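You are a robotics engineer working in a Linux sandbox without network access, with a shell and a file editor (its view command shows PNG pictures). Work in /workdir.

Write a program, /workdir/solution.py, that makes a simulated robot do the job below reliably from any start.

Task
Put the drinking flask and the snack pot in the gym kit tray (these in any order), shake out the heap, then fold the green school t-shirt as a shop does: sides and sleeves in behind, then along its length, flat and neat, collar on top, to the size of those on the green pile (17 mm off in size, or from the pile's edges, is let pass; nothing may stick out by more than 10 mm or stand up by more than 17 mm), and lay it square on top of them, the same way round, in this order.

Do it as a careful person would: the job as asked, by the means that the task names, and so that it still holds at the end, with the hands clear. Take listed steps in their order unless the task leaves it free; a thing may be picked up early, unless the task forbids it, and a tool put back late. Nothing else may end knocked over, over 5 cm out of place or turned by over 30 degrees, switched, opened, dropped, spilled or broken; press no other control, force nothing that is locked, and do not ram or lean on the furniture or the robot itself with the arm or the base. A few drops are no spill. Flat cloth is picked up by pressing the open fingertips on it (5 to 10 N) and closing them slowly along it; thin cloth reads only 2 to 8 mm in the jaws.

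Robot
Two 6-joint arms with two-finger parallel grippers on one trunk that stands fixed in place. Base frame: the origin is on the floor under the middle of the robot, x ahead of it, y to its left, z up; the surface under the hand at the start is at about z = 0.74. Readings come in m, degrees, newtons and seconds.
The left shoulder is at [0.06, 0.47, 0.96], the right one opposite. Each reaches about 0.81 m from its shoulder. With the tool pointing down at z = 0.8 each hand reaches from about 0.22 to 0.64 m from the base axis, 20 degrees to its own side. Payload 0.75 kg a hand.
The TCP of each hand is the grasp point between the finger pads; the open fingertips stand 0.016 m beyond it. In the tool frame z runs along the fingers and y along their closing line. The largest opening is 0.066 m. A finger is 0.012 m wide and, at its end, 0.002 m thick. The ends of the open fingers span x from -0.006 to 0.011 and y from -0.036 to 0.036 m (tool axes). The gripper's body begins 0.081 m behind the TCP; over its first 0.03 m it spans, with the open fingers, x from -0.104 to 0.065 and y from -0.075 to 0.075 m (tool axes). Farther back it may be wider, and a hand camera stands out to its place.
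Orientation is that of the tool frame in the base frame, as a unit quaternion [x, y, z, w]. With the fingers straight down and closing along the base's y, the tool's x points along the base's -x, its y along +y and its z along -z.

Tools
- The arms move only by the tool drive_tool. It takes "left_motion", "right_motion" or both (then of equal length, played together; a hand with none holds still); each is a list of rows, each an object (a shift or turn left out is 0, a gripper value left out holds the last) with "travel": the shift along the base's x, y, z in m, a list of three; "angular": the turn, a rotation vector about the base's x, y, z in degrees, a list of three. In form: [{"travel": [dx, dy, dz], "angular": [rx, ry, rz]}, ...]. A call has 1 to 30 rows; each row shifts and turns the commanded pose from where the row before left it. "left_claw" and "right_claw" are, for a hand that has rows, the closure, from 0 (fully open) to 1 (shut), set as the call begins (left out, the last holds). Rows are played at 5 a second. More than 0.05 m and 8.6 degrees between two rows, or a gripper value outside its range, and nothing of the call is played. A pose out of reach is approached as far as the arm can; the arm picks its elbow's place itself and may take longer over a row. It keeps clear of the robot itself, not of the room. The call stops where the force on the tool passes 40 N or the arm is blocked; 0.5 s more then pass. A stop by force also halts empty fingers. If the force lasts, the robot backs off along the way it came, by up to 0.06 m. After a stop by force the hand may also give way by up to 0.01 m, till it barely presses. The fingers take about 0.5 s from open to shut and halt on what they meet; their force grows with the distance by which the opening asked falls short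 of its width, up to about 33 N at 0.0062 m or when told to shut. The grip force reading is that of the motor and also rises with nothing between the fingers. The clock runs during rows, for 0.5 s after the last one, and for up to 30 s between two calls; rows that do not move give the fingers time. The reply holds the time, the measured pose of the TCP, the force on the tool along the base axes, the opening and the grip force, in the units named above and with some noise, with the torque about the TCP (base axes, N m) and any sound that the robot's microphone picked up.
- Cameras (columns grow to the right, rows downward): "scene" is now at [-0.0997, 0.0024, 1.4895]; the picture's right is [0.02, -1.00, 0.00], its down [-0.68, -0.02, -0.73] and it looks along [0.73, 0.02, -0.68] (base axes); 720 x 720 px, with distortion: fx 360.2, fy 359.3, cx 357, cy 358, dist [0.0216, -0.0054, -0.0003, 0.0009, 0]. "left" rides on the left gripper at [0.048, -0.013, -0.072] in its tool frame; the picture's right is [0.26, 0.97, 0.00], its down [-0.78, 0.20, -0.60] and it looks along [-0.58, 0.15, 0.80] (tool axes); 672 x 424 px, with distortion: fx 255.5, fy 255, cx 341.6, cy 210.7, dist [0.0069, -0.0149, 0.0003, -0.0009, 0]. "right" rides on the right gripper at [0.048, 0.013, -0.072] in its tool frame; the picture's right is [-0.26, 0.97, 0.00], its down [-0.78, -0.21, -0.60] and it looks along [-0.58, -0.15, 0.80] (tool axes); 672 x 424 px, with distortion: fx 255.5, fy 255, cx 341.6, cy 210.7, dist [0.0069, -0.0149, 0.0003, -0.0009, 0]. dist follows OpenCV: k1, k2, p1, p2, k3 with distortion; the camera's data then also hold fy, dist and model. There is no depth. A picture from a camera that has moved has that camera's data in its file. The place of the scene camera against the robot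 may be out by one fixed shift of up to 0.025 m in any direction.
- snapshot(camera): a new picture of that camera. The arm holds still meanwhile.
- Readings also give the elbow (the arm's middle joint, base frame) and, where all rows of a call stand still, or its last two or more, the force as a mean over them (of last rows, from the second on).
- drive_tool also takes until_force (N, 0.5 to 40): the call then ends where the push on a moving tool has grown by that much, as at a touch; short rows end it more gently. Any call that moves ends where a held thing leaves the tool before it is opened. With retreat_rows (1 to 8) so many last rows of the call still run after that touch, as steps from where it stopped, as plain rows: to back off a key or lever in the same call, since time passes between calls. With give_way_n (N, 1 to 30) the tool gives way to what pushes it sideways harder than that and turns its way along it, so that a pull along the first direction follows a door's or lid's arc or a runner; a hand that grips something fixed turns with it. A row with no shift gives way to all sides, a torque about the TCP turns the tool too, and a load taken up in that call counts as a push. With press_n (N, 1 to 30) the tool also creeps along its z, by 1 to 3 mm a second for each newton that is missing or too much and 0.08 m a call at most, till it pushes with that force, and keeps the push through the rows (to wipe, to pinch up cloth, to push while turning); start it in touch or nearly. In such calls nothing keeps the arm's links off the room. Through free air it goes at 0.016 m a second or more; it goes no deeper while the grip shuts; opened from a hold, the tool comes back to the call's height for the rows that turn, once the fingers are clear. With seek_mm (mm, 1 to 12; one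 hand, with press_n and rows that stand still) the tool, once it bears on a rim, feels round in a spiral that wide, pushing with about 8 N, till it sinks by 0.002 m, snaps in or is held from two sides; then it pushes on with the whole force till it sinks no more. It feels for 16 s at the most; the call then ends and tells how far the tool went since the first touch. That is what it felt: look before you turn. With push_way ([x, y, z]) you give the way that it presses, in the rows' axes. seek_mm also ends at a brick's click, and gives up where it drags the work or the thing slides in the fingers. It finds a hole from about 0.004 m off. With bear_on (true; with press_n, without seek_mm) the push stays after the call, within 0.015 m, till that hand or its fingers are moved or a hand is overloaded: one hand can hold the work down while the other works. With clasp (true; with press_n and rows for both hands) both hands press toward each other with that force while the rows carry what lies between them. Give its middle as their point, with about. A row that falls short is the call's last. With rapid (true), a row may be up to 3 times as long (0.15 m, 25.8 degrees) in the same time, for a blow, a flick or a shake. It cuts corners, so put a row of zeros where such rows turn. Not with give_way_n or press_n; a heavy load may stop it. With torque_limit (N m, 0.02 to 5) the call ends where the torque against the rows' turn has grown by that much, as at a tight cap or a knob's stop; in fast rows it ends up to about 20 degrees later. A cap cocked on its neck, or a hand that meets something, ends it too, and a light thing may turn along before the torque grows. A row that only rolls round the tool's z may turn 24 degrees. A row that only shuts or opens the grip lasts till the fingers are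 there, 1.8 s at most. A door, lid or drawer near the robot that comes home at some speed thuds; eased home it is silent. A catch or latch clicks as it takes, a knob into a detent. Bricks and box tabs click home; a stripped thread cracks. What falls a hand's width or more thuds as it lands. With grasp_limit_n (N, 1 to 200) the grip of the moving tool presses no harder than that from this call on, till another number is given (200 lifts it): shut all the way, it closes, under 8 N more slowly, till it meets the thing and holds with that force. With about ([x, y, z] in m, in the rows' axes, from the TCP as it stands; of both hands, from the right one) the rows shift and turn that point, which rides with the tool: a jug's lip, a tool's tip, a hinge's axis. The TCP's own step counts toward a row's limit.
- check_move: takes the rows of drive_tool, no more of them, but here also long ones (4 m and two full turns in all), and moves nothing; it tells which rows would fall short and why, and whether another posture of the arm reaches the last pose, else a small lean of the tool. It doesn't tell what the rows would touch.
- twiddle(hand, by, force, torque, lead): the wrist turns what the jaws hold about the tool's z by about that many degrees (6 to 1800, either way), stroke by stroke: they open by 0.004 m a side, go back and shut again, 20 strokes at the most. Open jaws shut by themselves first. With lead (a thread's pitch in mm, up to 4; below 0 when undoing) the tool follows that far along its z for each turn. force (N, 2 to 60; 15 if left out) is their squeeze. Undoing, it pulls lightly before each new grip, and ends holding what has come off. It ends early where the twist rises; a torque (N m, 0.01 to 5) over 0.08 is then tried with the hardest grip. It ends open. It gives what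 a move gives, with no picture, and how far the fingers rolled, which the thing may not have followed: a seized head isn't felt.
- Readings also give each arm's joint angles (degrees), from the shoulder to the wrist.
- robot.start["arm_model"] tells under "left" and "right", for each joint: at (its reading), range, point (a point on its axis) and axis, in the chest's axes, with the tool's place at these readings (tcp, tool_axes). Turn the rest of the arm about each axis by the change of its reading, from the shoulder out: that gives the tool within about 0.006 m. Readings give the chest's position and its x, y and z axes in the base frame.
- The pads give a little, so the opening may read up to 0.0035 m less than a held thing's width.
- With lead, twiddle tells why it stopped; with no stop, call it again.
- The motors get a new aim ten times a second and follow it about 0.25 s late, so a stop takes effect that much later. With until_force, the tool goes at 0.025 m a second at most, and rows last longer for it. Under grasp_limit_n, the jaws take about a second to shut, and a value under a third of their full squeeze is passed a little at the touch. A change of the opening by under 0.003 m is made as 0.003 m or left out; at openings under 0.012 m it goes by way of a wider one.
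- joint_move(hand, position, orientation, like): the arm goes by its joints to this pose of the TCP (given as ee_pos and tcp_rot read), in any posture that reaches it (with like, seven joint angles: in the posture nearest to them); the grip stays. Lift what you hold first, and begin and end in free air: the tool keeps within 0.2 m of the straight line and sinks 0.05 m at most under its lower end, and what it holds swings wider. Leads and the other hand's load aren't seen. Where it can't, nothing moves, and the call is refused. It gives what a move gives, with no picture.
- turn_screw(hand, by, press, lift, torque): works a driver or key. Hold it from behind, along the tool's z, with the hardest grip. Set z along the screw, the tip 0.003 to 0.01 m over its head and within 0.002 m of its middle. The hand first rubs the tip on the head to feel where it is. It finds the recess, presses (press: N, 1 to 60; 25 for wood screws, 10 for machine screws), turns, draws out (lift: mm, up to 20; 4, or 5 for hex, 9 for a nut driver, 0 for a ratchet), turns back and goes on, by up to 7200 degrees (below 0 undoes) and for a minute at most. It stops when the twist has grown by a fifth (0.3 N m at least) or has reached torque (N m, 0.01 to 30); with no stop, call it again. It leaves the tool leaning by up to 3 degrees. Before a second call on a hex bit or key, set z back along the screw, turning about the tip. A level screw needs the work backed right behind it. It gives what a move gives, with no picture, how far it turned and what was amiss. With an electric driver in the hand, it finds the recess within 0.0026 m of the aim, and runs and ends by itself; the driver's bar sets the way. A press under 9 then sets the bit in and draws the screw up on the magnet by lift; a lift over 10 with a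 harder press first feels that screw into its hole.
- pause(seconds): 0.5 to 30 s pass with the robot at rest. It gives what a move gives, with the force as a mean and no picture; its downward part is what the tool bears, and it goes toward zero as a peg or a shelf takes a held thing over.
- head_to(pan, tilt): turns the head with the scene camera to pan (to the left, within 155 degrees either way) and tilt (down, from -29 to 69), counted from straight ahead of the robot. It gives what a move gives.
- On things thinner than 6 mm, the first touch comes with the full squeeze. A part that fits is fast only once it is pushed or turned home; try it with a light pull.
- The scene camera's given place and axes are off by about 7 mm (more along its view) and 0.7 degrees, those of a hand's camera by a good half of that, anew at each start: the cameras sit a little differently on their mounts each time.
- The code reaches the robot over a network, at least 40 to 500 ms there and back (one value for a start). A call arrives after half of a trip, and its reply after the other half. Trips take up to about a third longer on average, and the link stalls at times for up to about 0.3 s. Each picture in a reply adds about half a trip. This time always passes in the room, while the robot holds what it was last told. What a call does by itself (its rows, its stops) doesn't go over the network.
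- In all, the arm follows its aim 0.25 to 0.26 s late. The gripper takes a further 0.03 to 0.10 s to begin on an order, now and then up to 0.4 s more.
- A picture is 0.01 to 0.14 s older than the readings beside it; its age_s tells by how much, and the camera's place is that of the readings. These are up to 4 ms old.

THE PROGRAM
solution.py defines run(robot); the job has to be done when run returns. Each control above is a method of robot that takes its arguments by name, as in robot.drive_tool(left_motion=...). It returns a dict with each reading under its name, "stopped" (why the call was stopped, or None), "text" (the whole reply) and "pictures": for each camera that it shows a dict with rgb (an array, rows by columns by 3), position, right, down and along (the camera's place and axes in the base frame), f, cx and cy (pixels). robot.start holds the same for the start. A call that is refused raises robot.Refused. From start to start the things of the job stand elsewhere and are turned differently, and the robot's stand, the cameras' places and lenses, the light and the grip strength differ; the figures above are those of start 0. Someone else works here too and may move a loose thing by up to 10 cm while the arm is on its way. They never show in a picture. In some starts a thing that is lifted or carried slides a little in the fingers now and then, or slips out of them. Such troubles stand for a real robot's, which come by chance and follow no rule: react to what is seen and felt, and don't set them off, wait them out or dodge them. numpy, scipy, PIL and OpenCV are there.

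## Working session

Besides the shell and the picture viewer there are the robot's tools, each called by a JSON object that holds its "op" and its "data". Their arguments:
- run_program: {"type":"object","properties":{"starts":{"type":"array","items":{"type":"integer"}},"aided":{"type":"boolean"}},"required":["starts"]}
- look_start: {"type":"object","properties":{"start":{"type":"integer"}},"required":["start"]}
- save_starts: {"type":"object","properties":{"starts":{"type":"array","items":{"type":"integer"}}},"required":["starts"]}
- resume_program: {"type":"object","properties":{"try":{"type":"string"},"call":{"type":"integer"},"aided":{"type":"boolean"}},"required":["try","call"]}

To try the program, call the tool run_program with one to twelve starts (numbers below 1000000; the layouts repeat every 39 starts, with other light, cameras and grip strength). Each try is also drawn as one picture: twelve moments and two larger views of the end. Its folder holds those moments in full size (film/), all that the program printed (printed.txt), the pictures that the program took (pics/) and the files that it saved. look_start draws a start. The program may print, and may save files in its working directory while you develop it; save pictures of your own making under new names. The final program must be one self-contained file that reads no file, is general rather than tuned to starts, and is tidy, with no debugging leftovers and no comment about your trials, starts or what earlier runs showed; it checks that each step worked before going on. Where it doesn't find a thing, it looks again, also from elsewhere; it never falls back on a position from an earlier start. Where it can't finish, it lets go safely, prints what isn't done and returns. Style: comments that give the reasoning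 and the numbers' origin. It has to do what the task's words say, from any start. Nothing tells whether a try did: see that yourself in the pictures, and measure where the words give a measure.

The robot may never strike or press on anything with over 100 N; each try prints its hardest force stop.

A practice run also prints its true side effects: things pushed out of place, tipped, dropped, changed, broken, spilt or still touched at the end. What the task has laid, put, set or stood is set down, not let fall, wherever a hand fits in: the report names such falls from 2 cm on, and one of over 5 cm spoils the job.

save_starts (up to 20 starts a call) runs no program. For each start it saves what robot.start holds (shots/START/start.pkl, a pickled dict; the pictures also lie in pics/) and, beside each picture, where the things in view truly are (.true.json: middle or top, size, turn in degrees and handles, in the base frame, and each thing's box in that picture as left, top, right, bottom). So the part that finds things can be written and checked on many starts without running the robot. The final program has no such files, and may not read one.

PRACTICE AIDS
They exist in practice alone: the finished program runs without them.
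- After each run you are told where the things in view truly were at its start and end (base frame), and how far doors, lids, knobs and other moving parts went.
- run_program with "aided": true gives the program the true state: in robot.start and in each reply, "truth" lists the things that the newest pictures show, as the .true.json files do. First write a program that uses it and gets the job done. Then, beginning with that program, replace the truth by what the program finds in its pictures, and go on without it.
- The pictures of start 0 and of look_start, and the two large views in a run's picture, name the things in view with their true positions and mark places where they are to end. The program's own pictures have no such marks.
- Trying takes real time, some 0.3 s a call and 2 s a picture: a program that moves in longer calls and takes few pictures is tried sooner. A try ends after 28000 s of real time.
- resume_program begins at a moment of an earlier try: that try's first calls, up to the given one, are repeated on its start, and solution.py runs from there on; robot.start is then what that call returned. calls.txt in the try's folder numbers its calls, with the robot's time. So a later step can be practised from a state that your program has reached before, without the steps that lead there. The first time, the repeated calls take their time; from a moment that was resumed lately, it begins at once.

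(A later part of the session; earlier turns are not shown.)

View /tmp/p.png

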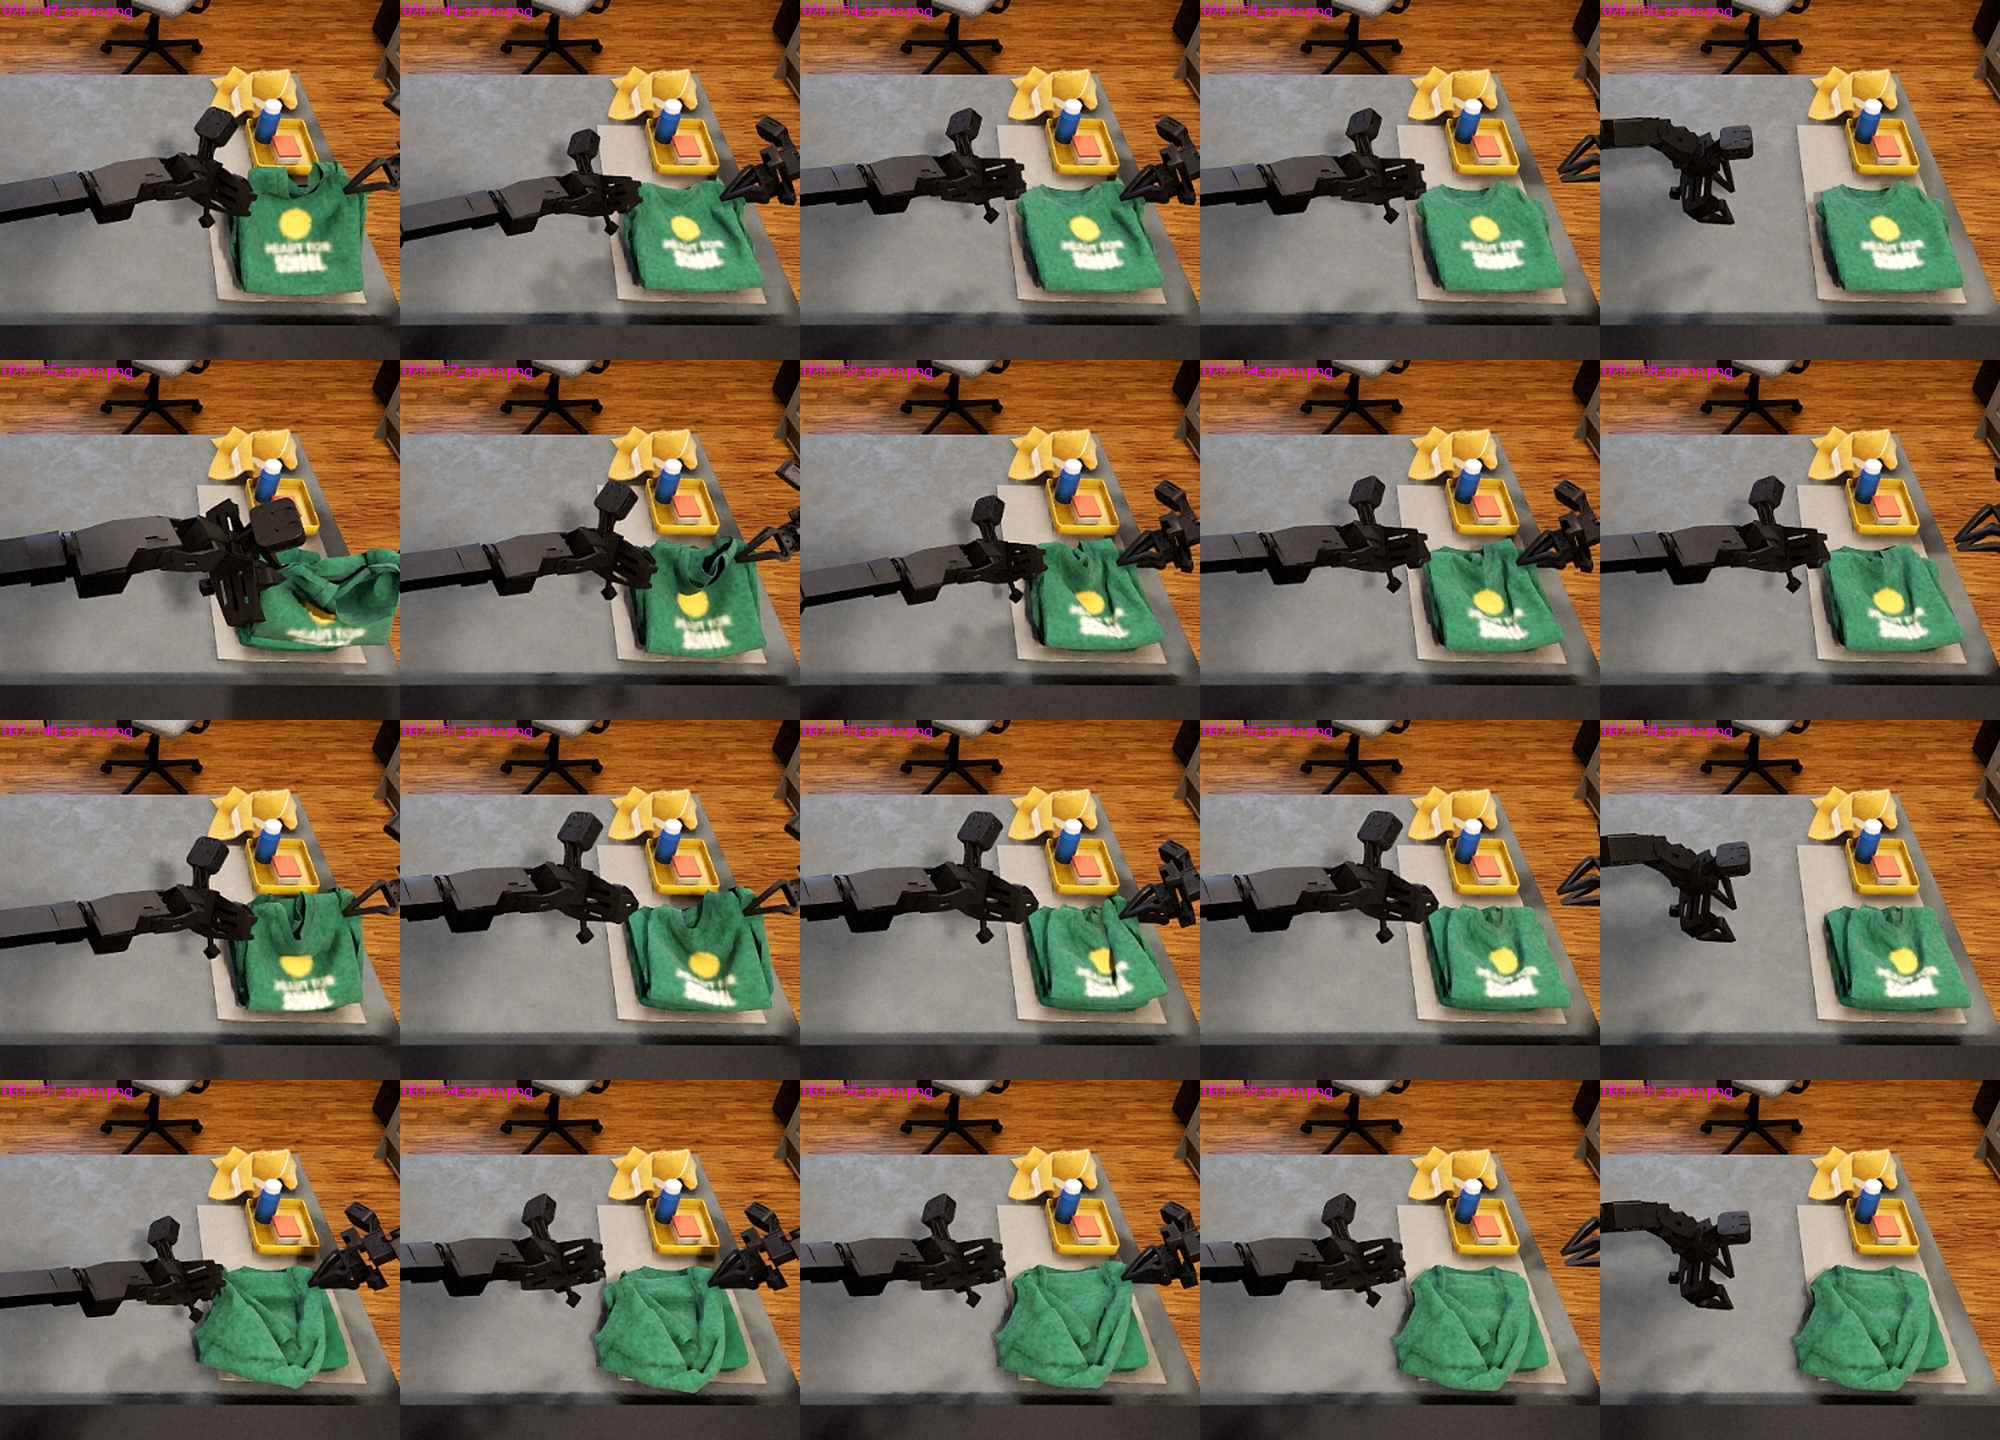

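```bash
cd /workdir/runs; grep '  pic' 035_start46/log.txt | cut -c1-230; echo; for s in 40 37 2; do echo "== $s"; awk '/^STRIP/{n++} n>=2' 046_start$s/log.txt | grep -v locate | cut -c1-215 | head -62; done
```

```text
  pic 129_scene.png [[0.627, 0.03, 0.758], [0.615, -0.049, 0.756], [0.299, 0.048, 0.753], [0.299, -0.043, 0.758]] [0.21, 0.007, 0.742] open 0.54 top 0.764
  pic 136_scene.png [[0.26, 0.054, 0.766], [0.264, -0.044, 0.758], [0.342, 0.053, 0.751], [0.342, -0.039, 0.756]] [0.255, 0.011, 0.742] open 0.28 top 0.786
  pic 139_scene.png [[0.256, 0.063, 0.752], [0.262, -0.047, 0.747], [0.343, 0.053, 0.751], [0.342, -0.039, 0.755]] [0.255, 0.011, 0.742] open 0.28 top 0.781
  pic 144_scene.png [[0.274, 0.063, 0.75], [0.281, -0.057, 0.747], [0.356, 0.05, 0.751], [0.361, -0.042, 0.755]] [0.269, 0.004, 0.742] open 0.29 top 0.782
  pic 146_scene.png [[0.412, 0.103, 0.836], [0.393, -0.096, 0.834], [0.438, 0.036, 0.869], [0.421, -0.018, 0.892]] [0.447, 0.032, 0.818] open 0.09 top 1.044
  pic 148_scene.png [[0.504, -0.172, 0.778], [0.486, -0.373, 0.792], [0.521, -0.246, 0.811], [0.505, -0.286, 0.842]] [0.529, -0.242, 0.769] open 0.11 top 0.99
  pic 150_scene.png [[0.481, -0.185, 0.748], [0.484, -0.372, 0.781], [0.492, -0.259, 0.787], [0.465, -0.303, 0.799]] [0.517, -0.255, 0.749] open 0.23 top 0.905
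  pic 152_scene.png [[0.453, -0.19, 0.769], [0.43, -0.387, 0.789], [0.436, -0.266, 0.793], [0.403, -0.31, 0.793]] [0.481, -0.262, 0.789] open 0.33 top 0.83
  pic 156_scene.png [[0.452, -0.189, 0.766], [0.425, -0.387, 0.788], [0.435, -0.265, 0.792], [0.403, -0.308, 0.793]] [0.479, -0.26, 0.789] open 0.34 top 0.828
  pic 157_left.png

== 40
STRIP [  0.62    0.    178.975] 0.405 [0.162 0.166 0.174 0.184 0.186 0.192 0.2  ]
[1211|211.7] press_on     L [0.609 0.065 0.761] e=[-3 -3 -9] l=28 F=[-2  0  3] w=50.0 R [ 0.609 -0.071  0.775] e=[0 1 5] l=25 F=[-3 -3  4] w=50.0
[1217|213.1] press_on     L [0.609 0.068 0.746] e=[ -5  -4 -11] l=27 F=[-13   9   4] w=50.0 R [ 0.61  -0.07   0.752] e=[0 2 9] l=26 F=[-10  -6   8] w=50.0
[1232|215.0] press        L [0.612 0.067 0.74 ] e=[ -3  -5 -17] l=28 F=[-15  10  10] w=49.7 R [ 0.611 -0.07   0.752] e=[1 3 9] l=26 F=[-2 -3  8] w=50.0
[1252|217.0] grip         L [0.61  0.059 0.742] e=[ -4 -13   6] l=29 F=[-9  4  6] w=2.1 R [ 0.61  -0.065  0.751] e=[0 7 3] l=27 F=[10  8  9] w=4.6
[1267|218.7] fold_length  L [0.656 0.057 0.768] e=[-6 -5 -7] l=40 F=[-15   9   5] w=2.1 R [ 0.654 -0.063  0.767] e=[-5  0 -8] l=39 F=[-8 -5  4] w=4.6
  pic 130_scene.png [[0.68, 0.013, 0.766], [0.664, -0.009, 0.756], [0.322, 0.06, 0.746], [0.351, -0.019, 0.759]] [0.259, 0.009, 0.742] open 0.52 top 0.792
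ASIDE 0.008 half 0.062
[1321|224.4] fold_length  L [0.308 0.074 0.763] e=[ 1 -2  3] l=33 F=[ 2 -2  4] w=2.1 R [ 0.307 -0.045  0.762] e=[2 3 2] l=35 F=[3 0 4] w=4.6
[1335|225.9] grip         L [0.308 0.074 0.762] e=[ 0 -2  4] l=33 F=[1 0 4] w=16.1 R [ 0.306 -0.046  0.759] e=[0 2 0] l=35 F=[-1  1  2] w=15.7
[1351|229.9] wipe_off     L [0.329 0.394 0.962] e=[-1 -6  2] l=2 F=[-6  2 -2] w=16.1 R [ 0.327 -0.418  0.96 ] e=[-3  2  0] l=0 F=[-6 -1 -2] w=15.4
  pic 134_scene.png [[0.282, 0.058, 0.75], [0.289, -0.045, 0.749], [0.299, 0.057, 0.745], [0.323, -0.025, 0.75]] [0.236, 0.006, 0.742] open 0.3 top 0.782
SHORT 0.046
[1358|234.3] push_pile    R [ 0.378 -0.421  0.756] e=[-1 -3  1] l=26 F=[ 2 -1  3] w=66.1
[1362|237.1] press        R [ 0.378 -0.421  0.749] e=[-1 -3 -6] l=26 F=[-2 -1  8] w=65.5
[1370|240.6] push_pile    R [ 0.384 -0.349  0.762] e=[  4 -14   3] l=25 F=[-5 -7 10] w=65.8
[1375|243.8] push_pile    R [ 0.328 -0.52   0.955] e=[-2  0 -5] l=1 F=[ 0  0 -6] w=66.1
  pic 140_scene.png [[0.282, 0.058, 0.75], [0.289, -0.045, 0.749], [0.299, 0.057, 0.745], [0.323, -0.025, 0.75]] [0.236, 0.006, 0.742] open 0.3 top 0.782
SHORT 0.0
  pic 141_scene.png [[0.282, 0.058, 0.75], [0.289, -0.045, 0.749], [0.299, 0.057, 0.745], [0.323, -0.025, 0.75]] [0.236, 0.006, 0.742] open 0.3 top 0.782
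PACKET [ 0.218  0.011 -0.152] 0.239 [0.19  0.188 0.19  0.192 0.194 0.198 0.202]
[1385|248.1] take_packet  L [0.317 0.199 0.891] e=[-3 -1  1] l=12 F=[-5  4  1] w=16.1 R [ 0.317 -0.21   0.887] e=[ -3 -10  -3] l=12 F=[-5 -4  1] w=66.1
[1389|251.3] press_on     L [0.309 0.089 0.785] e=[ 3 -1  7] l=11 F=[ 0 -1  3] w=47.9 R [ 0.306 -0.068  0.78 ] e=[ 0 -4  2] l=13 F=[1 0 4] w=47.9
[1396|252.8] press_on     L [0.305 0.09  0.755] e=[ 1 -1  7] l=11 F=[ 1 -1  4] w=47.9 R [ 0.304 -0.068  0.754] e=[-2 -8  0] l=13 F=[-2 -5  4] w=47.9
[1415|254.6] press        L [0.305 0.09  0.745] e=[ 1 -1 -4] l=11 F=[0 0 4] w=47.9 R [ 0.304 -0.067  0.748] e=[-1 -6 -6] l=13 F=[ -6 -10  14] w=48.3
[1429|255.8] take_packet  L [0.303 0.084 0.742] e=[-1 -2  0] l=17 F=[ 2 -2  2] w=31.1 R [ 0.306 -0.061  0.749] e=[ 1 -7  4] l=20 F=[-3 -8 20] w=31.8
[1452|257.5] take_packet  L [0.301 0.079 0.741] e=[0 0 0] l=22 F=[ 0 -1  1] w=16.4 R [ 0.307 -0.051  0.749] e=[0 0 0] l=25 F=[-1 -1  1] w=16.4 stopped in row 1 (right hand): the held thing left the tool; the command
[1471|259.0] take_packet  L [0.303 0.074 0.743] e=[-1 -1 -3] l=24 F=[ 4 -6 -3] w=7.3 R [ 0.306 -0.046  0.751] e=[ 0 -2  1] l=24 F=[-3 -5  4] w=7.7
[1492|260.5] grip         L [0.303 0.074 0.743] e=[-1 -1 -2] l=24 F=[ 4 -5 -3] w=7.3 R [ 0.306 -0.045  0.751] e=[ 0 -1  3] l=24 F=[-2 -4  4] w=7.3
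  pic 151_scene.png [[0.285, 0.053, 0.749], [0.289, -0.036, 0.746], [0.302, 0.054, 0.743], [0.323, -0.017, 0.748]] [0.237, 0.009, 0.742] open 0.27 top 0.783
[1547|264.7] lay_on_pile  L [0.368 0.088 0.971] e=[ -7  -8 -11] l=53 F=[ 1 -6 -6] w=6.6 R [ 0.366 -0.057  0.969] e=[ -8  11 -13] l=53 F=[ 0  7 -4] w=7.3
  pic 153_scene.png [[0.379, 0.063, 0.994], [0.356, -0.033, 0.973], [0.364, 0.054, 0.98], [0.371, -0.015, 0.939]] [0.326, -0.002, 1.011] open 0.1 top 1.026
BELOW 0.361 0.0
END pile [ 0.382 -0.243  0.869] half 0.082
[1626|271.5] lay_on_pile  L [ 0.399 -0.177  0.844] e=[-7 -3 -4] l=66 F=[-4  8  5] w=6.3 R [ 0.407 -0.314  0.852] e=[-2  5  4] l=67 F=[-5  0  4] w=7.0
[1648|273.2] lay_on_pile  L [ 0.421 -0.179  0.809] e=[-8 -4 -5] l=66 F=[-7  7  6] w=6.3 R [ 0.423 -0.314  0.81 ] e=[-2  6  5] l=67 F=[-5  0  5] w=7.0
  pic 156_scene.png [[0.458, -0.184, 0.802], [0.438, -0.292, 0.812], [0.444, -0.203, 0.816], [0.396, -0.267, 0.804]] [0.462, -0.25, 0.793] open 0.24 top 0.842
[1668|275.2] grip         L [ 0.429 -0.176  0.808] e=[ 0 -1 -5] l=66 F=[-5  8  7] w=30.4 R [ 0.424 -0.314  0.81 ] e=[-2  6  5] l=67 F=[-4  0  5] w=30.1
[1679|277.4] lay_on_pile  L [ 0.42  -0.102  0.882] e=[  1  -2 -20] l=65 F=[  8 -11  -6] w=30.4 R [ 0.414 -0.392  0.888] e=[-2  4 -5] l=67 F=[ 0  1 -6] w=30.1
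[1683|280.9] lay_on_pile  L [0.38  0.06  0.859] e=[  0   0 -11] l=33 F=[ 9 -8 -4] w=66.1 R [ 0.333 -0.516  0.962] e=[3 4 2] l=1 F=[ 8 -2 -1] w=66.1
  pic 160_left.png
[1689|285.1] park         L [0.329 0.395 0.961] e=[-1 -5  1] l=2 F=[ 0  0 -4] w=66.1 R [ 0.327 -0.418  0.963] e=[-3  2  3] l=2 F=[-8 -1 -2] w=66.1
  pic 162_scene.png [[0.458, -0.188, 0.793], [0.443, -0.291, 0.813], [0.443, -0.2, 0.814], [0.398, -0.268, 0.804]] [0.464, -0.249, 0.791] open 0.26 top 0.835
CHECK print 1379 [ 0.01  -0.006] beyond [-0.015 -0.005 -0.011 -0.006]
LAID shirt [0.38, -0.241, 0.804] [[0.285, -0.154, 0.806], [0.293, -0.338, 0.811], [0.486, -0.33, 0.801], [0.475, -0.154, 0.79]] 0.835
LAID pile [([0.387, -0.249, 0.777], -87.0), ([0.399, -0.253, 0.756], -91.0)]
  pic 163_scene.png [[0.458, -0.188, 0.793], [0.443, -0.291, 0.813], [0.443, -0.2, 0.814], [0.398, -0.268, 0.804]] [0.464, -0.249, 0.791] open 0.26 top 0.835
[1699|290.6] push_pile    R [ 0.378 -0.124  0.748] e=[-2 -4 -7] l=27 F=[10 14 -7] w=66.1
[1703|293.5] press        R [ 0.381 -0.12   0.743] e=[  1   0 -12] l=26 F=[-1 -2  4] w=66.1
[1723|297.2] push_pile    R [ 0.376 -0.197  0.756] e=[-6  5 -3] l=26 F=[ 6 12 -1] w=66.1
[1737|300.8] push_pile    R [ 0.335 -0.516  0.96 ] e=[5 4 0] l=2 F=[ 9 -2  2] w=66.1
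  pic 168_scene.png [[0.458, -0.237, 0.792], [0.447, -0.34, 0.812], [0.444, -0.249, 0.814], [0.401, -0.319, 0.804]] [0.467, -0.298, 0.791] open 0.26 top 0.835
BACK [ 0.002 -0.052] of 0.051
[1743|303.9] overhead     R [ 0.352 -0.307  1.01 ] e=[2 2 0] l=23 F=[-10  -4  -4] w=66.1
  pic 170_right.png
[1747|306.1] overhead     R [ 0.413 -0.306  1.01 ] e=[4 3 0] l=24 F=[-12  -5  -5] w=66.1
  pic 172_right.png
[1751|308.8] park         R [ 0.332 -0.418  0.961] e=[2 2 1] l=2 F=[7 2 1] w=66.1
  pic 174_scene.png [[0.458, -0.237, 0.792], [0.447, -0.34, 0.812], [0.444, -0.249, 0.814], [0.401, -0.319, 0.804]] [0.467, -0.298, 0.791] open 0.26 top 0.835
END shirt [0.382, -0.293, 0.804] [[0.284, -0.208, 0.807], [0.297, -0.391, 0.811], [0.49, -0.378, 0.801], [0.474, -0.202, 0.791]] 0.835
END pile [([0.39, -0.298, 0.777], -86.0), ([0.404, -0.297, 0.756], -89.0)]
[1756|311.6] press_on     R [ 0.387 -0.295  0.855] e=[2 1 7] l=2 F=[1 0 4] w=66.1
== 37
STRIP [ 6.36000e-01 -3.00000e-03 -1.77982e+02] 0.424 [0.162 0.169 0.175 0.179 0.178 0.183 0.184]
[1491|238.1] press_on     L [0.621 0.073 0.772] e=[-2  5  2] l=30 F=[ 3 -2  4] w=50.0 R [ 0.625 -0.078  0.765] e=[-4 -5 -5] l=31 F=[-4 -1  4] w=50.0
[1503|239.9] press_on     L [0.626 0.068 0.751] e=[-1  5  5] l=31 F=[-3  3  8] w=50.0 R [ 0.631 -0.072  0.753] e=[-3 -5  0] l=33 F=[-9 -6  7] w=50.0
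[1525|241.9] press        L [0.626 0.068 0.75 ] e=[0 4 4] l=31 F=[-8  6 10] w=50.0 R [ 0.632 -0.071  0.753] e=[-1 -4 -1] l=33 F=[-12  -9  11] w=50.0
[1549|244.0] grip         L [0.622 0.06  0.75 ] e=[-4 -3  5] l=32 F=[-10   7   9] w=3.5 R [ 0.63  -0.066  0.752] e=[-3  1  3] l=34 F=[-2 -1  8] w=3.2
[1566|245.6] fold_length  L [0.668 0.065 0.766] e=[-6  5 -9] l=44 F=[-8  5  5] w=3.5 R [ 0.672 -0.069  0.766] e=[-6 -5 -9] l=45 F=[-15  -8   6] w=3.2
  pic 143_scene.png [[0.689, 0.017, 0.766], [0.696, -0.017, 0.756], [0.381, 0.028, 0.753], [0.353, -0.044, 0.75]] [0.272, -0.012, 0.742] open 0.5 top 0.785
ASIDE 0.011 half 0.062
[1625|251.7] fold_length  L [0.32  0.063 0.763] e=[0 4 3] l=33 F=[ 2 -2  3] w=3.5 R [ 0.324 -0.069  0.763] e=[ 0 -4  3] l=34 F=[2 0 4] w=3.0
[1643|253.2] grip         L [0.319 0.064 0.76 ] e=[-1  5  1] l=33 F=[-2  1  3] w=16.5 R [ 0.323 -0.069  0.762] e=[-1 -3  3] l=34 F=[1 1 2] w=16.0
[1659|257.4] wipe_off     L [0.325 0.403 0.957] e=[-5  3 -3] l=2 F=[-4  0 -6] w=16.5 R [ 0.326 -0.422  0.959] e=[-4 -2 -1] l=1 F=[-5 -1 -4] w=16.0
  pic 147_scene.png [[0.276, 0.016, 0.748], [0.303, -0.068, 0.749], [0.353, 0.022, 0.751], [0.327, -0.048, 0.746]] [0.248, -0.014, 0.742] open 0.28 top 0.781
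SHORT 0.062
[1666|262.1] push_pile    R [ 0.366 -0.451  0.761] e=[-3 -3  6] l=26 F=[ 2 -1  3] w=66.0
[1669|265.1] press        R [ 0.366 -0.45   0.75 ] e=[-3 -2 -5] l=26 F=[ 0 -2  6] w=65.8
[1676|269.1] push_pile    R [ 0.362 -0.354  0.758] e=[-4 -4 -3] l=26 F=[ 5 -1 -2] w=66.0
[1682|272.5] push_pile    R [ 0.326 -0.52   0.954] e=[-4  0 -6] l=2 F=[ 1 -1 -5] w=66.0
  pic 153_scene.png [[0.276, 0.016, 0.748], [0.303, -0.068, 0.749], [0.353, 0.022, 0.751], [0.327, -0.048, 0.746]] [0.248, -0.014, 0.742] open 0.28 top 0.781
SHORT 0.0
  pic 154_scene.png [[0.276, 0.016, 0.748], [0.303, -0.068, 0.749], [0.353, 0.022, 0.751], [0.327, -0.048, 0.746]] [0.248, -0.014, 0.742] open 0.28 top 0.781
PACKET [ 0.233 -0.004 -1.499] 0.229 [0.182 0.183 0.185 0.186 0.188 0.19  0.187]
[1692|277.0] take_packet  L [0.315 0.207 0.888] e=[-5  7 -2] l=11 F=[-6  5  1] w=16.5 R [ 0.314 -0.206  0.886] e=[-6 -6 -4] l=12 F=[-5 -5  0] w=66.0
[1695|280.4] press_on     L [0.308 0.073 0.781] e=[0 5 3] l=11 F=[ 1 -2  4] w=48.5 R [ 0.303 -0.084  0.778] e=[-2 -4  0] l=12 F=[1 1 3] w=48.0
[1701|281.9] press_on     L [0.306 0.074 0.752] e=[-3 10 -1] l=11 F=[-5  7  3] w=48.5 R [ 0.303 -0.084  0.754] e=[-4 -7 -2] l=12 F=[-3 -5  5] w=48.0
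[1719|284.0] press        L [0.307 0.073 0.746] e=[-2  9 -6] l=11 F=[-6  8 13] w=49.3 R [ 0.304 -0.083  0.748] e=[-3 -6 -8] l=12 F=[-4 -7 10] w=48.0
[1737|285.6] take_packet  L [0.31  0.066 0.749] e=[0 0 0] l=17 F=[ 1 -4 -1] w=48.0 R [ 0.306 -0.076  0.75 ] e=[0 0 0] l=18 F=[-4 -4  0] w=33.3 stopped in row 1 (left hand): the force on the tool passed its limit at 
[1755|287.2] take_packet  L [0.31  0.054 0.748] e=[2 1 4] l=24 F=[ 2 -3  3] w=18.2 R [ 0.309 -0.062  0.752] e=[2 3 5] l=25 F=[1 0 4] w=17.0
[1776|289.0] take_packet  L [0.311 0.051 0.75 ] e=[2 3 3] l=24 F=[-4  4  4] w=7.5 R [ 0.308 -0.059  0.753] e=[1 2 4] l=25 F=[-4 -4  7] w=9.0
[1797|290.6] grip         L [0.311 0.051 0.75 ] e=[2 3 4] l=24 F=[-4  5  5] w=7.5 R [ 0.309 -0.057  0.755] e=[2 4 7] l=25 F=[1 1 7] w=7.5
  pic 164_scene.png [[0.278, 0.013, 0.748], [0.307, -0.056, 0.744], [0.353, 0.021, 0.752], [0.331, -0.038, 0.745]] [0.25, -0.016, 0.749] open 0.24 top 0.781
[1876|295.6] lay_on_pile  L [0.376 0.066 0.973] e=[ -6  -5 -12] l=53 F=[ 0 -5 -6] w=7.0 R [ 0.372 -0.071  0.975] e=[ -6  10 -11] l=53 F=[ 2  7 -6] w=7.0
  pic 166_scene.png [[0.355, 0.017, 0.983], [0.365, -0.062, 0.962], [0.376, 0.026, 0.917], [0.361, -0.034, 0.934]] [0.309, -0.015, 0.986] open 0.1 top 1.015
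BELOW 0.617 0.0
END pile [ 0.363 -0.255  8.021] half 0.076
[1954|302.5] lay_on_pile  L [ 0.385 -0.185  0.844] e=[-2  2 -5] l=67 F=[-6 11  5] w=7.0 R [ 0.403 -0.317  0.854] e=[-3  5  4] l=67 F=[-6  0  4] w=7.0
[1979|304.4] lay_on_pile  L [ 0.402 -0.186  0.81 ] e=[-2  2 -6] l=66 F=[-6 10  6] w=7.0 R [ 0.422 -0.318  0.811] e=[-3  5  5] l=67 F=[-5  0  5] w=7.0
  pic 169_scene.png [[0.426, -0.229, 0.8], [0.413, -0.303, 0.803], [0.338, -0.232, 0.802], [0.372, -0.281, 0.803]] [0.442, -0.273, 0.811] open 0.24 top 0.841
[2009|306.7] grip         L [ 0.404 -0.186  0.81 ] e=[-1  2 -5] l=67 F=[-5  7  6] w=30.0 R [ 0.422 -0.318  0.809] e=[-2  5  4] l=67 F=[-6  1  5] w=30.0
[2024|309.1] lay_on_pile  L [ 0.397 -0.112  0.885] e=[  2   1 -18] l=66 F=[  8 -12  -6] w=30.0 R [ 0.414 -0.392  0.889] e=[-1  6 -4] l=67 F=[-1  1 -7] w=30.0
[2029|312.8] lay_on_pile  L [0.379 0.061 0.861] e=[-1  1 -9] l=34 F=[ 9 -8 -4] w=66.0 R [ 0.331 -0.517  0.96 ] e=[1 3 0] l=2 F=[ 7 -1 -2] w=66.0
  pic 173_left.png
[2037|317.3] park         L [0.329 0.4   0.958] e=[-1  0 -2] l=2 F=[ 0 -1 -6] w=66.0 R [ 0.328 -0.417  0.962] e=[-2  3  2] l=2 F=[-6 -2 -3] w=66.0
  pic 175_scene.png [[0.424, -0.221, 0.795], [0.414, -0.298, 0.806], [0.338, -0.228, 0.802], [0.372, -0.277, 0.804]] [0.441, -0.264, 0.805] open 0.25 top 0.839
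CHECK print 1038 [-0.012  0.002] beyond [-0.027 -0.009 -0.017 -0.008]
LAID shirt [0.343, -0.255, 0.804] [[0.238, -0.185, 0.791], [0.273, -0.355, 0.797], [0.459, -0.305, 0.806], [0.439, -0.168, 0.796]] 0.839
LAID pile [([0.37, -0.254, 0.777], -80.0), ([0.381, -0.252, 0.756], -83.0)]
  pic 176_scene.png [[0.424, -0.221, 0.795], [0.414, -0.298, 0.806], [0.338, -0.228, 0.802], [0.372, -0.277, 0.804]] [0.441, -0.264, 0.805] open 0.25 top 0.839
[2047|323.1] push_pile    R [ 0.347 -0.129  0.76 ] e=[0 3 5] l=26 F=[0 2 4] w=66.0
[2050|326.2] press        R [ 0.346 -0.13   0.744] e=[  0   3 -11] l=26 F=[1 1 4] w=66.0
[2071|330.4] push_pile    R [ 0.355 -0.229  0.754] e=[-5  4 -6] l=27 F=[ 6 10 -6] w=66.0
[2081|334.1] push_pile    R [ 0.33  -0.516  0.958] e=[ 0  4 -2] l=2 F=[ 6 -1  0] w=66.0
  pic 181_scene.png [[0.436, -0.289, 0.795], [0.429, -0.365, 0.806], [0.351, -0.298, 0.802], [0.387, -0.346, 0.804]] [0.455, -0.331, 0.805] open 0.25 top 0.839
BACK [ 0.014 -0.073] of 0.07
[2086|337.5] overhead     R [ 0.342 -0.337  1.01 ] e=[0 4 0] l=23 F=[-8 -3 -3] w=66.0
  pic 183_right.png
[2089|339.8] overhead     R [ 0.401 -0.336  1.009] e=[-1  5 -1] l=24 F=[-11  -4  -4] w=66.0
  pic 185_right.png
[2093|342.6] park         R [ 0.331 -0.415  0.959] e=[ 1  5 -1] l=2 F=[8 2 1] w=66.0
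  pic 187_scene.png [[0.436, -0.289, 0.795], [0.429, -0.365, 0.806], [0.351, -0.298, 0.802], [0.387, -0.346, 0.804]] [0.455, -0.331, 0.805] open 0.25 top 0.839
END shirt [0.357, -0.325, 0.804] [[0.249, -0.259, 0.791], [0.29, -0.428, 0.797], [0.475, -0.371, 0.806], [0.45, -0.235, 0.796]] 0.839
END pile [([0.384, -0.321, 0.777], -78.0), ([0.395, -0.318, 0.756], -80.0)]
[2097|345.5] press_on     R [ 0.378 -0.323  0.853] e=[1 4 5] l=2 F=[1 0 3] w=66.0
== 2
STRIP [6.1900e-01 3.0000e-03 1.8016e+02] 0.397 [0.148 0.162 0.174 0.18  0.182 0.184 0.188]
[1285|208.8] press_on     L [0.603 0.067 0.763] e=[-6  2 -7] l=28 F=[-6  3  4] w=50.0 R [ 0.602 -0.063  0.773] e=[-7 -2  3] l=28 F=[0 1 3] w=50.0
[1299|210.2] press_on     L [0.609 0.062 0.752] e=[-5 -1 -3] l=28 F=[-17  11   6] w=50.0 R [ 0.608 -0.061  0.749] e=[-8 -2  3] l=29 F=[-12  -8   7] w=50.0
[1315|212.1] press        L [0.611 0.061 0.752] e=[-4 -2 -4] l=29 F=[-10   6   8] w=50.0 R [ 0.61  -0.059  0.748] e=[-6 -1  3] l=30 F=[-7 -6  8] w=50.0
[1337|214.2] grip         L [0.608 0.058 0.75 ] e=[-6 -5  3] l=29 F=[-13   8   8] w=1.9 R [ 0.609 -0.055  0.749] e=[-8  3  5] l=30 F=[-5 -2  7] w=2.3
[1351|215.7] fold_length  L [0.65  0.058 0.768] e=[-8  1 -7] l=39 F=[-16  10   4] w=1.9 R [ 0.648 -0.056  0.769] e=[-11  -4  -6] l=40 F=[-14  -8   4] w=2.3
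  pic 128_scene.png [[0.66, 0.043, 0.789], [0.655, -0.031, 0.769], [0.338, 0.045, 0.755], [0.342, -0.041, 0.758]] [0.254, 0.008, 0.742] open 0.5 top 0.789
ASIDE 0.003 half 0.055
[1408|221.4] fold_length  L [0.305 0.06  0.764] e=[0 0 4] l=33 F=[ 2 -2  4] w=1.9 R [ 0.301 -0.054  0.764] e=[-4 -3  4] l=34 F=[2 1 2] w=2.1
[1422|222.8] grip         L [0.304 0.06  0.763] e=[0 1 4] l=33 F=[-1 -1  3] w=16.0 R [ 0.3   -0.055  0.762] e=[-5 -5  3] l=34 F=[-3 -3  2] w=16.2
[1446|226.9] wipe_off     L [0.324 0.398 0.96 ] e=[-6 -2  0] l=2 F=[-5  1 -4] w=16.0 R [ 0.321 -0.421  0.964] e=[-9 -1  4] l=1 F=[-5 -1 -3] w=16.2
  pic 132_scene.png [[0.264, 0.034, 0.756], [0.3, -0.046, 0.75], [0.324, 0.047, 0.751], [0.327, -0.04, 0.753]] [0.243, 0.008, 0.742] open 0.28 top 0.792
SHORT 0.056
[1454|231.5] push_pile    R [ 0.359 -0.441  0.76 ] e=[-7  0  5] l=26 F=[2 0 4] w=65.9
[1457|234.4] press        R [ 0.358 -0.441  0.749] e=[-8  0 -6] l=26 F=[0 0 4] w=65.9
[1464|238.0] push_pile    R [ 0.361 -0.354  0.762] e=[-4 -6  2] l=26 F=[ 1 -6  8] w=65.9
[1469|241.2] push_pile    R [ 0.322 -0.518  0.954] e=[-8  2 -6] l=2 F=[ 3  0 -3] w=65.9
  pic 138_scene.png [[0.264, 0.034, 0.756], [0.3, -0.046, 0.75], [0.324, 0.047, 0.751], [0.327, -0.04, 0.753]] [0.243, 0.008, 0.742] open 0.28 top 0.792
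SHORT 0.0
  pic 139_scene.png [[0.264, 0.034, 0.756], [0.3, -0.046, 0.75], [0.324, 0.047, 0.751], [0.327, -0.04, 0.753]] [0.243, 0.008, 0.742] open 0.28 top 0.792
PACKET [ 0.229  0.008 -1.479] 0.235 [0.184 0.184 0.182 0.185 0.187 0.188 0.19 ]
[1478|245.2] take_packet  L [0.315 0.204 0.89 ] e=[-5  4  0] l=11 F=[-6  5  0] w=16.0 R [ 0.31  -0.205  0.888] e=[-10  -5  -2] l=12 F=[-5 -4  0] w=65.9
[1483|248.8] press_on     L [0.309 0.08  0.782] e=[-3  1  4] l=11 F=[ 1 -1  3] w=47.9 R [ 0.3   -0.069  0.779] e=[-7 -2  1] l=12 F=[0 1 3] w=48.1
[1490|250.2] press_on     L [0.308 0.081 0.754] e=[-6  4  2] l=11 F=[-3  5  4] w=47.9 R [ 0.304 -0.071  0.754] e=[-11  -6  -2] l=12 F=[-3 -6  3] w=48.1
[1509|252.0] press        L [0.309 0.08  0.747] e=[-4  3 -5] l=11 F=[-4  6 10] w=47.9 R [ 0.305 -0.069  0.746] e=[-10  -5  -9] l=12 F=[-4 -6 10] w=48.3
[1530|253.6] take_packet  L [0.314 0.068 0.747] e=[ 0 -3  4] l=18 F=[ 4 -6  7] w=32.5 R [ 0.308 -0.063  0.746] e=[-7 -5  4] l=18 F=[-1 -3 15] w=31.5
[1548|255.1] take_packet  L [0.313 0.064 0.746] e=[ 0 -2  1] l=23 F=[ 6 -6  6] w=18.3 R [ 0.308 -0.054  0.746] e=[-7 -1  1] l=24 F=[3 3 5] w=18.1
[1571|256.7] take_packet  L [0.312 0.063 0.747] e=[-2  2 -1] l=22 F=[-3  2  4] w=8.8 R [ 0.308 -0.05   0.749] e=[-7 -1  2] l=23 F=[1 2 5] w=7.6
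[1589|258.1] grip         L [0.312 0.063 0.748] e=[-2  2  1] l=22 F=[-3  3  5] w=8.6 R [ 0.307 -0.05   0.749] e=[-8 -1  3] l=24 F=[-2 -5  7] w=7.3
  pic 149_scene.png [[0.267, 0.042, 0.757], [0.303, -0.046, 0.744], [0.327, 0.042, 0.745], [0.332, -0.04, 0.745]] [0.247, 0.009, 0.742] open 0.24 top 0.791
[1649|262.4] lay_on_pile  L [0.371 0.078 0.972] e=[-10  -6 -14] l=55 F=[ 0 -4 -5] w=8.2 R [ 0.365 -0.072  0.971] e=[-12   2 -15] l=54 F=[ 1  4 -6] w=7.1
  pic 151_scene.png [[0.387, 0.053, 0.981], [0.365, -0.06, 0.967], [0.367, 0.024, 0.905], [0.381, -0.004, 0.899]] [0.324, 0.012, 0.995] open 0.1 top 1.02
BELOW 0.43 0.0
END pile [ 0.364 -0.255  2.962] half 0.079
[1722|269.1] lay_on_pile  L [ 0.383 -0.18   0.841] e=[-7  3 -9] l=68 F=[-5 10  6] w=8.2 R [ 0.387 -0.331  0.851] e=[-11   1   2] l=68 F=[-5  1  3] w=7.1
[1749|270.8] lay_on_pile  L [ 0.405 -0.184  0.81 ] e=[-8  1 -9] l=68 F=[-7  9  8] w=8.2 R [ 0.414 -0.334  0.81 ] e=[-11   0   2] l=68 F=[-5  2  5] w=7.1
  pic 154_scene.png [[0.408, -0.186, 0.789], [0.419, -0.322, 0.807], [0.359, -0.24, 0.806], [0.335, -0.275, 0.792]] [0.45, -0.24, 0.795] open 0.28 top 0.832
[1775|272.8] grip         L [ 0.406 -0.183  0.809] e=[-7  1 -9] l=68 F=[-6 10  6] w=30.0 R [ 0.415 -0.334  0.809] e=[-9  0  2] l=68 F=[-4  1  4] w=30.0
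[1803|275.0] lay_on_pile  L [ 0.4   -0.109  0.886] e=[ -4   0 -21] l=67 F=[  8 -10  -6] w=30.0 R [ 0.406 -0.407  0.892] e=[-9  2 -4] l=68 F=[ 0  0 -6] w=30.0
[1808|278.5] lay_on_pile  L [0.375 0.061 0.857] e=[ -5   1 -13] l=35 F=[10 -8 -3] w=65.9 R [ 0.324 -0.52   0.96 ] e=[-6  0  0] l=1 F=[ 7 -1  0] w=65.9
  pic 158_left.png
[1815|282.7] park         L [0.324 0.398 0.954] e=[-6 -2 -6] l=1 F=[ 0  0 -7] w=65.9 R [ 0.32  -0.422  0.96 ] e=[-10  -2   0] l=0 F=[-5 -2 -1] w=65.9
  pic 160_scene.png [[0.406, -0.173, 0.789], [0.42, -0.307, 0.804], [0.356, -0.226, 0.805], [0.335, -0.263, 0.792]] [0.45, -0.22, 0.789] open 0.3 top 0.83
CHECK print 1187 [-0.001 -0.006] beyond [-0.017  0.001 -0.011  0.005]
LAID shirt [0.342, -0.255, 0.802] [[0.229, -0.19, 0.802], [0.272, -0.37, 0.799], [0.465, -0.323, 0.789], [0.45, -0.165, 0.789]] 0.83
LAID pile [([0.365, -0.244, 0.777], -84.0), ([0.378, -0.251, 0.756], -88.0)]
  pic 161_scene.png [[0.406, -0.173, 0.789], [0.42, -0.307, 0.804], [0.356, -0.226, 0.805], [0.335, -0.263, 0.792]] [0.45, -0.22, 0.789] open 0.3 top 0.83
[1826|287.9] push_pile    R [ 0.351 -0.134  0.758] e=[-6 -3  3] l=24 F=[0 1 3] w=65.9
[1830|290.8] press        R [ 0.351 -0.135  0.742] e=[ -6  -4 -13] l=24 F=[0 1 4] w=65.9
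[1875|294.8] push_pile    R [ 0.352 -0.228  0.752] e=[-10  -3  -5] l=25 F=[ 6  9 -6] w=65.9
[1889|298.4] push_pile    R [ 0.321 -0.521  0.958] e=[-9 -1 -2] l=2 F=[ 1 -1 -4] w=65.9
  pic 166_scene.png [[0.415, -0.262, 0.789], [0.419, -0.397, 0.804], [0.362, -0.31, 0.804], [0.338, -0.345, 0.792]] [0.456, -0.312, 0.789] open 0.29 top 0.83
BACK [ 0.003 -0.081] of 0.063
[1895|301.3] overhead     R [ 0.324 -0.353  1.011] e=[-7 -4  1] l=22 F=[-8 -3 -4] w=65.9
  pic 168_right.png
[1899|303.4] overhead     R [ 0.386 -0.351  1.011] e=[-6 -2  1] l=22 F=[-10  -2  -3] w=65.9
  pic 170_right.png
[1903|305.9] park         R [ 0.326 -0.422  0.961] e=[-4 -2  1] l=1 F=[7 2 1] w=65.9
  pic 172_scene.png [[0.415, -0.262, 0.789], [0.419, -0.397, 0.804], [0.362, -0.31, 0.804], [0.338, -0.345, 0.792]] [0.456, -0.312, 0.789] open 0.29 top 0.83
END shirt [0.345, -0.338, 0.802] [[0.238, -0.264, 0.802], [0.266, -0.446, 0.798], [0.469, -0.409, 0.793], [0.461, -0.258, 0.789]] 0.83
END pile [([0.369, -0.326, 0.777], -88.0), ([0.38, -0.332, 0.756], -91.0)]
[1908|308.5] press_on     R [ 0.361 -0.339  0.852] e=[-5 -3  4] l=1 F=[ 2 -1  4] w=65.9
```

```bash
cd /tmp/t; python3 eg.py 046 40,37,17,2
```

```text
(no output)
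```

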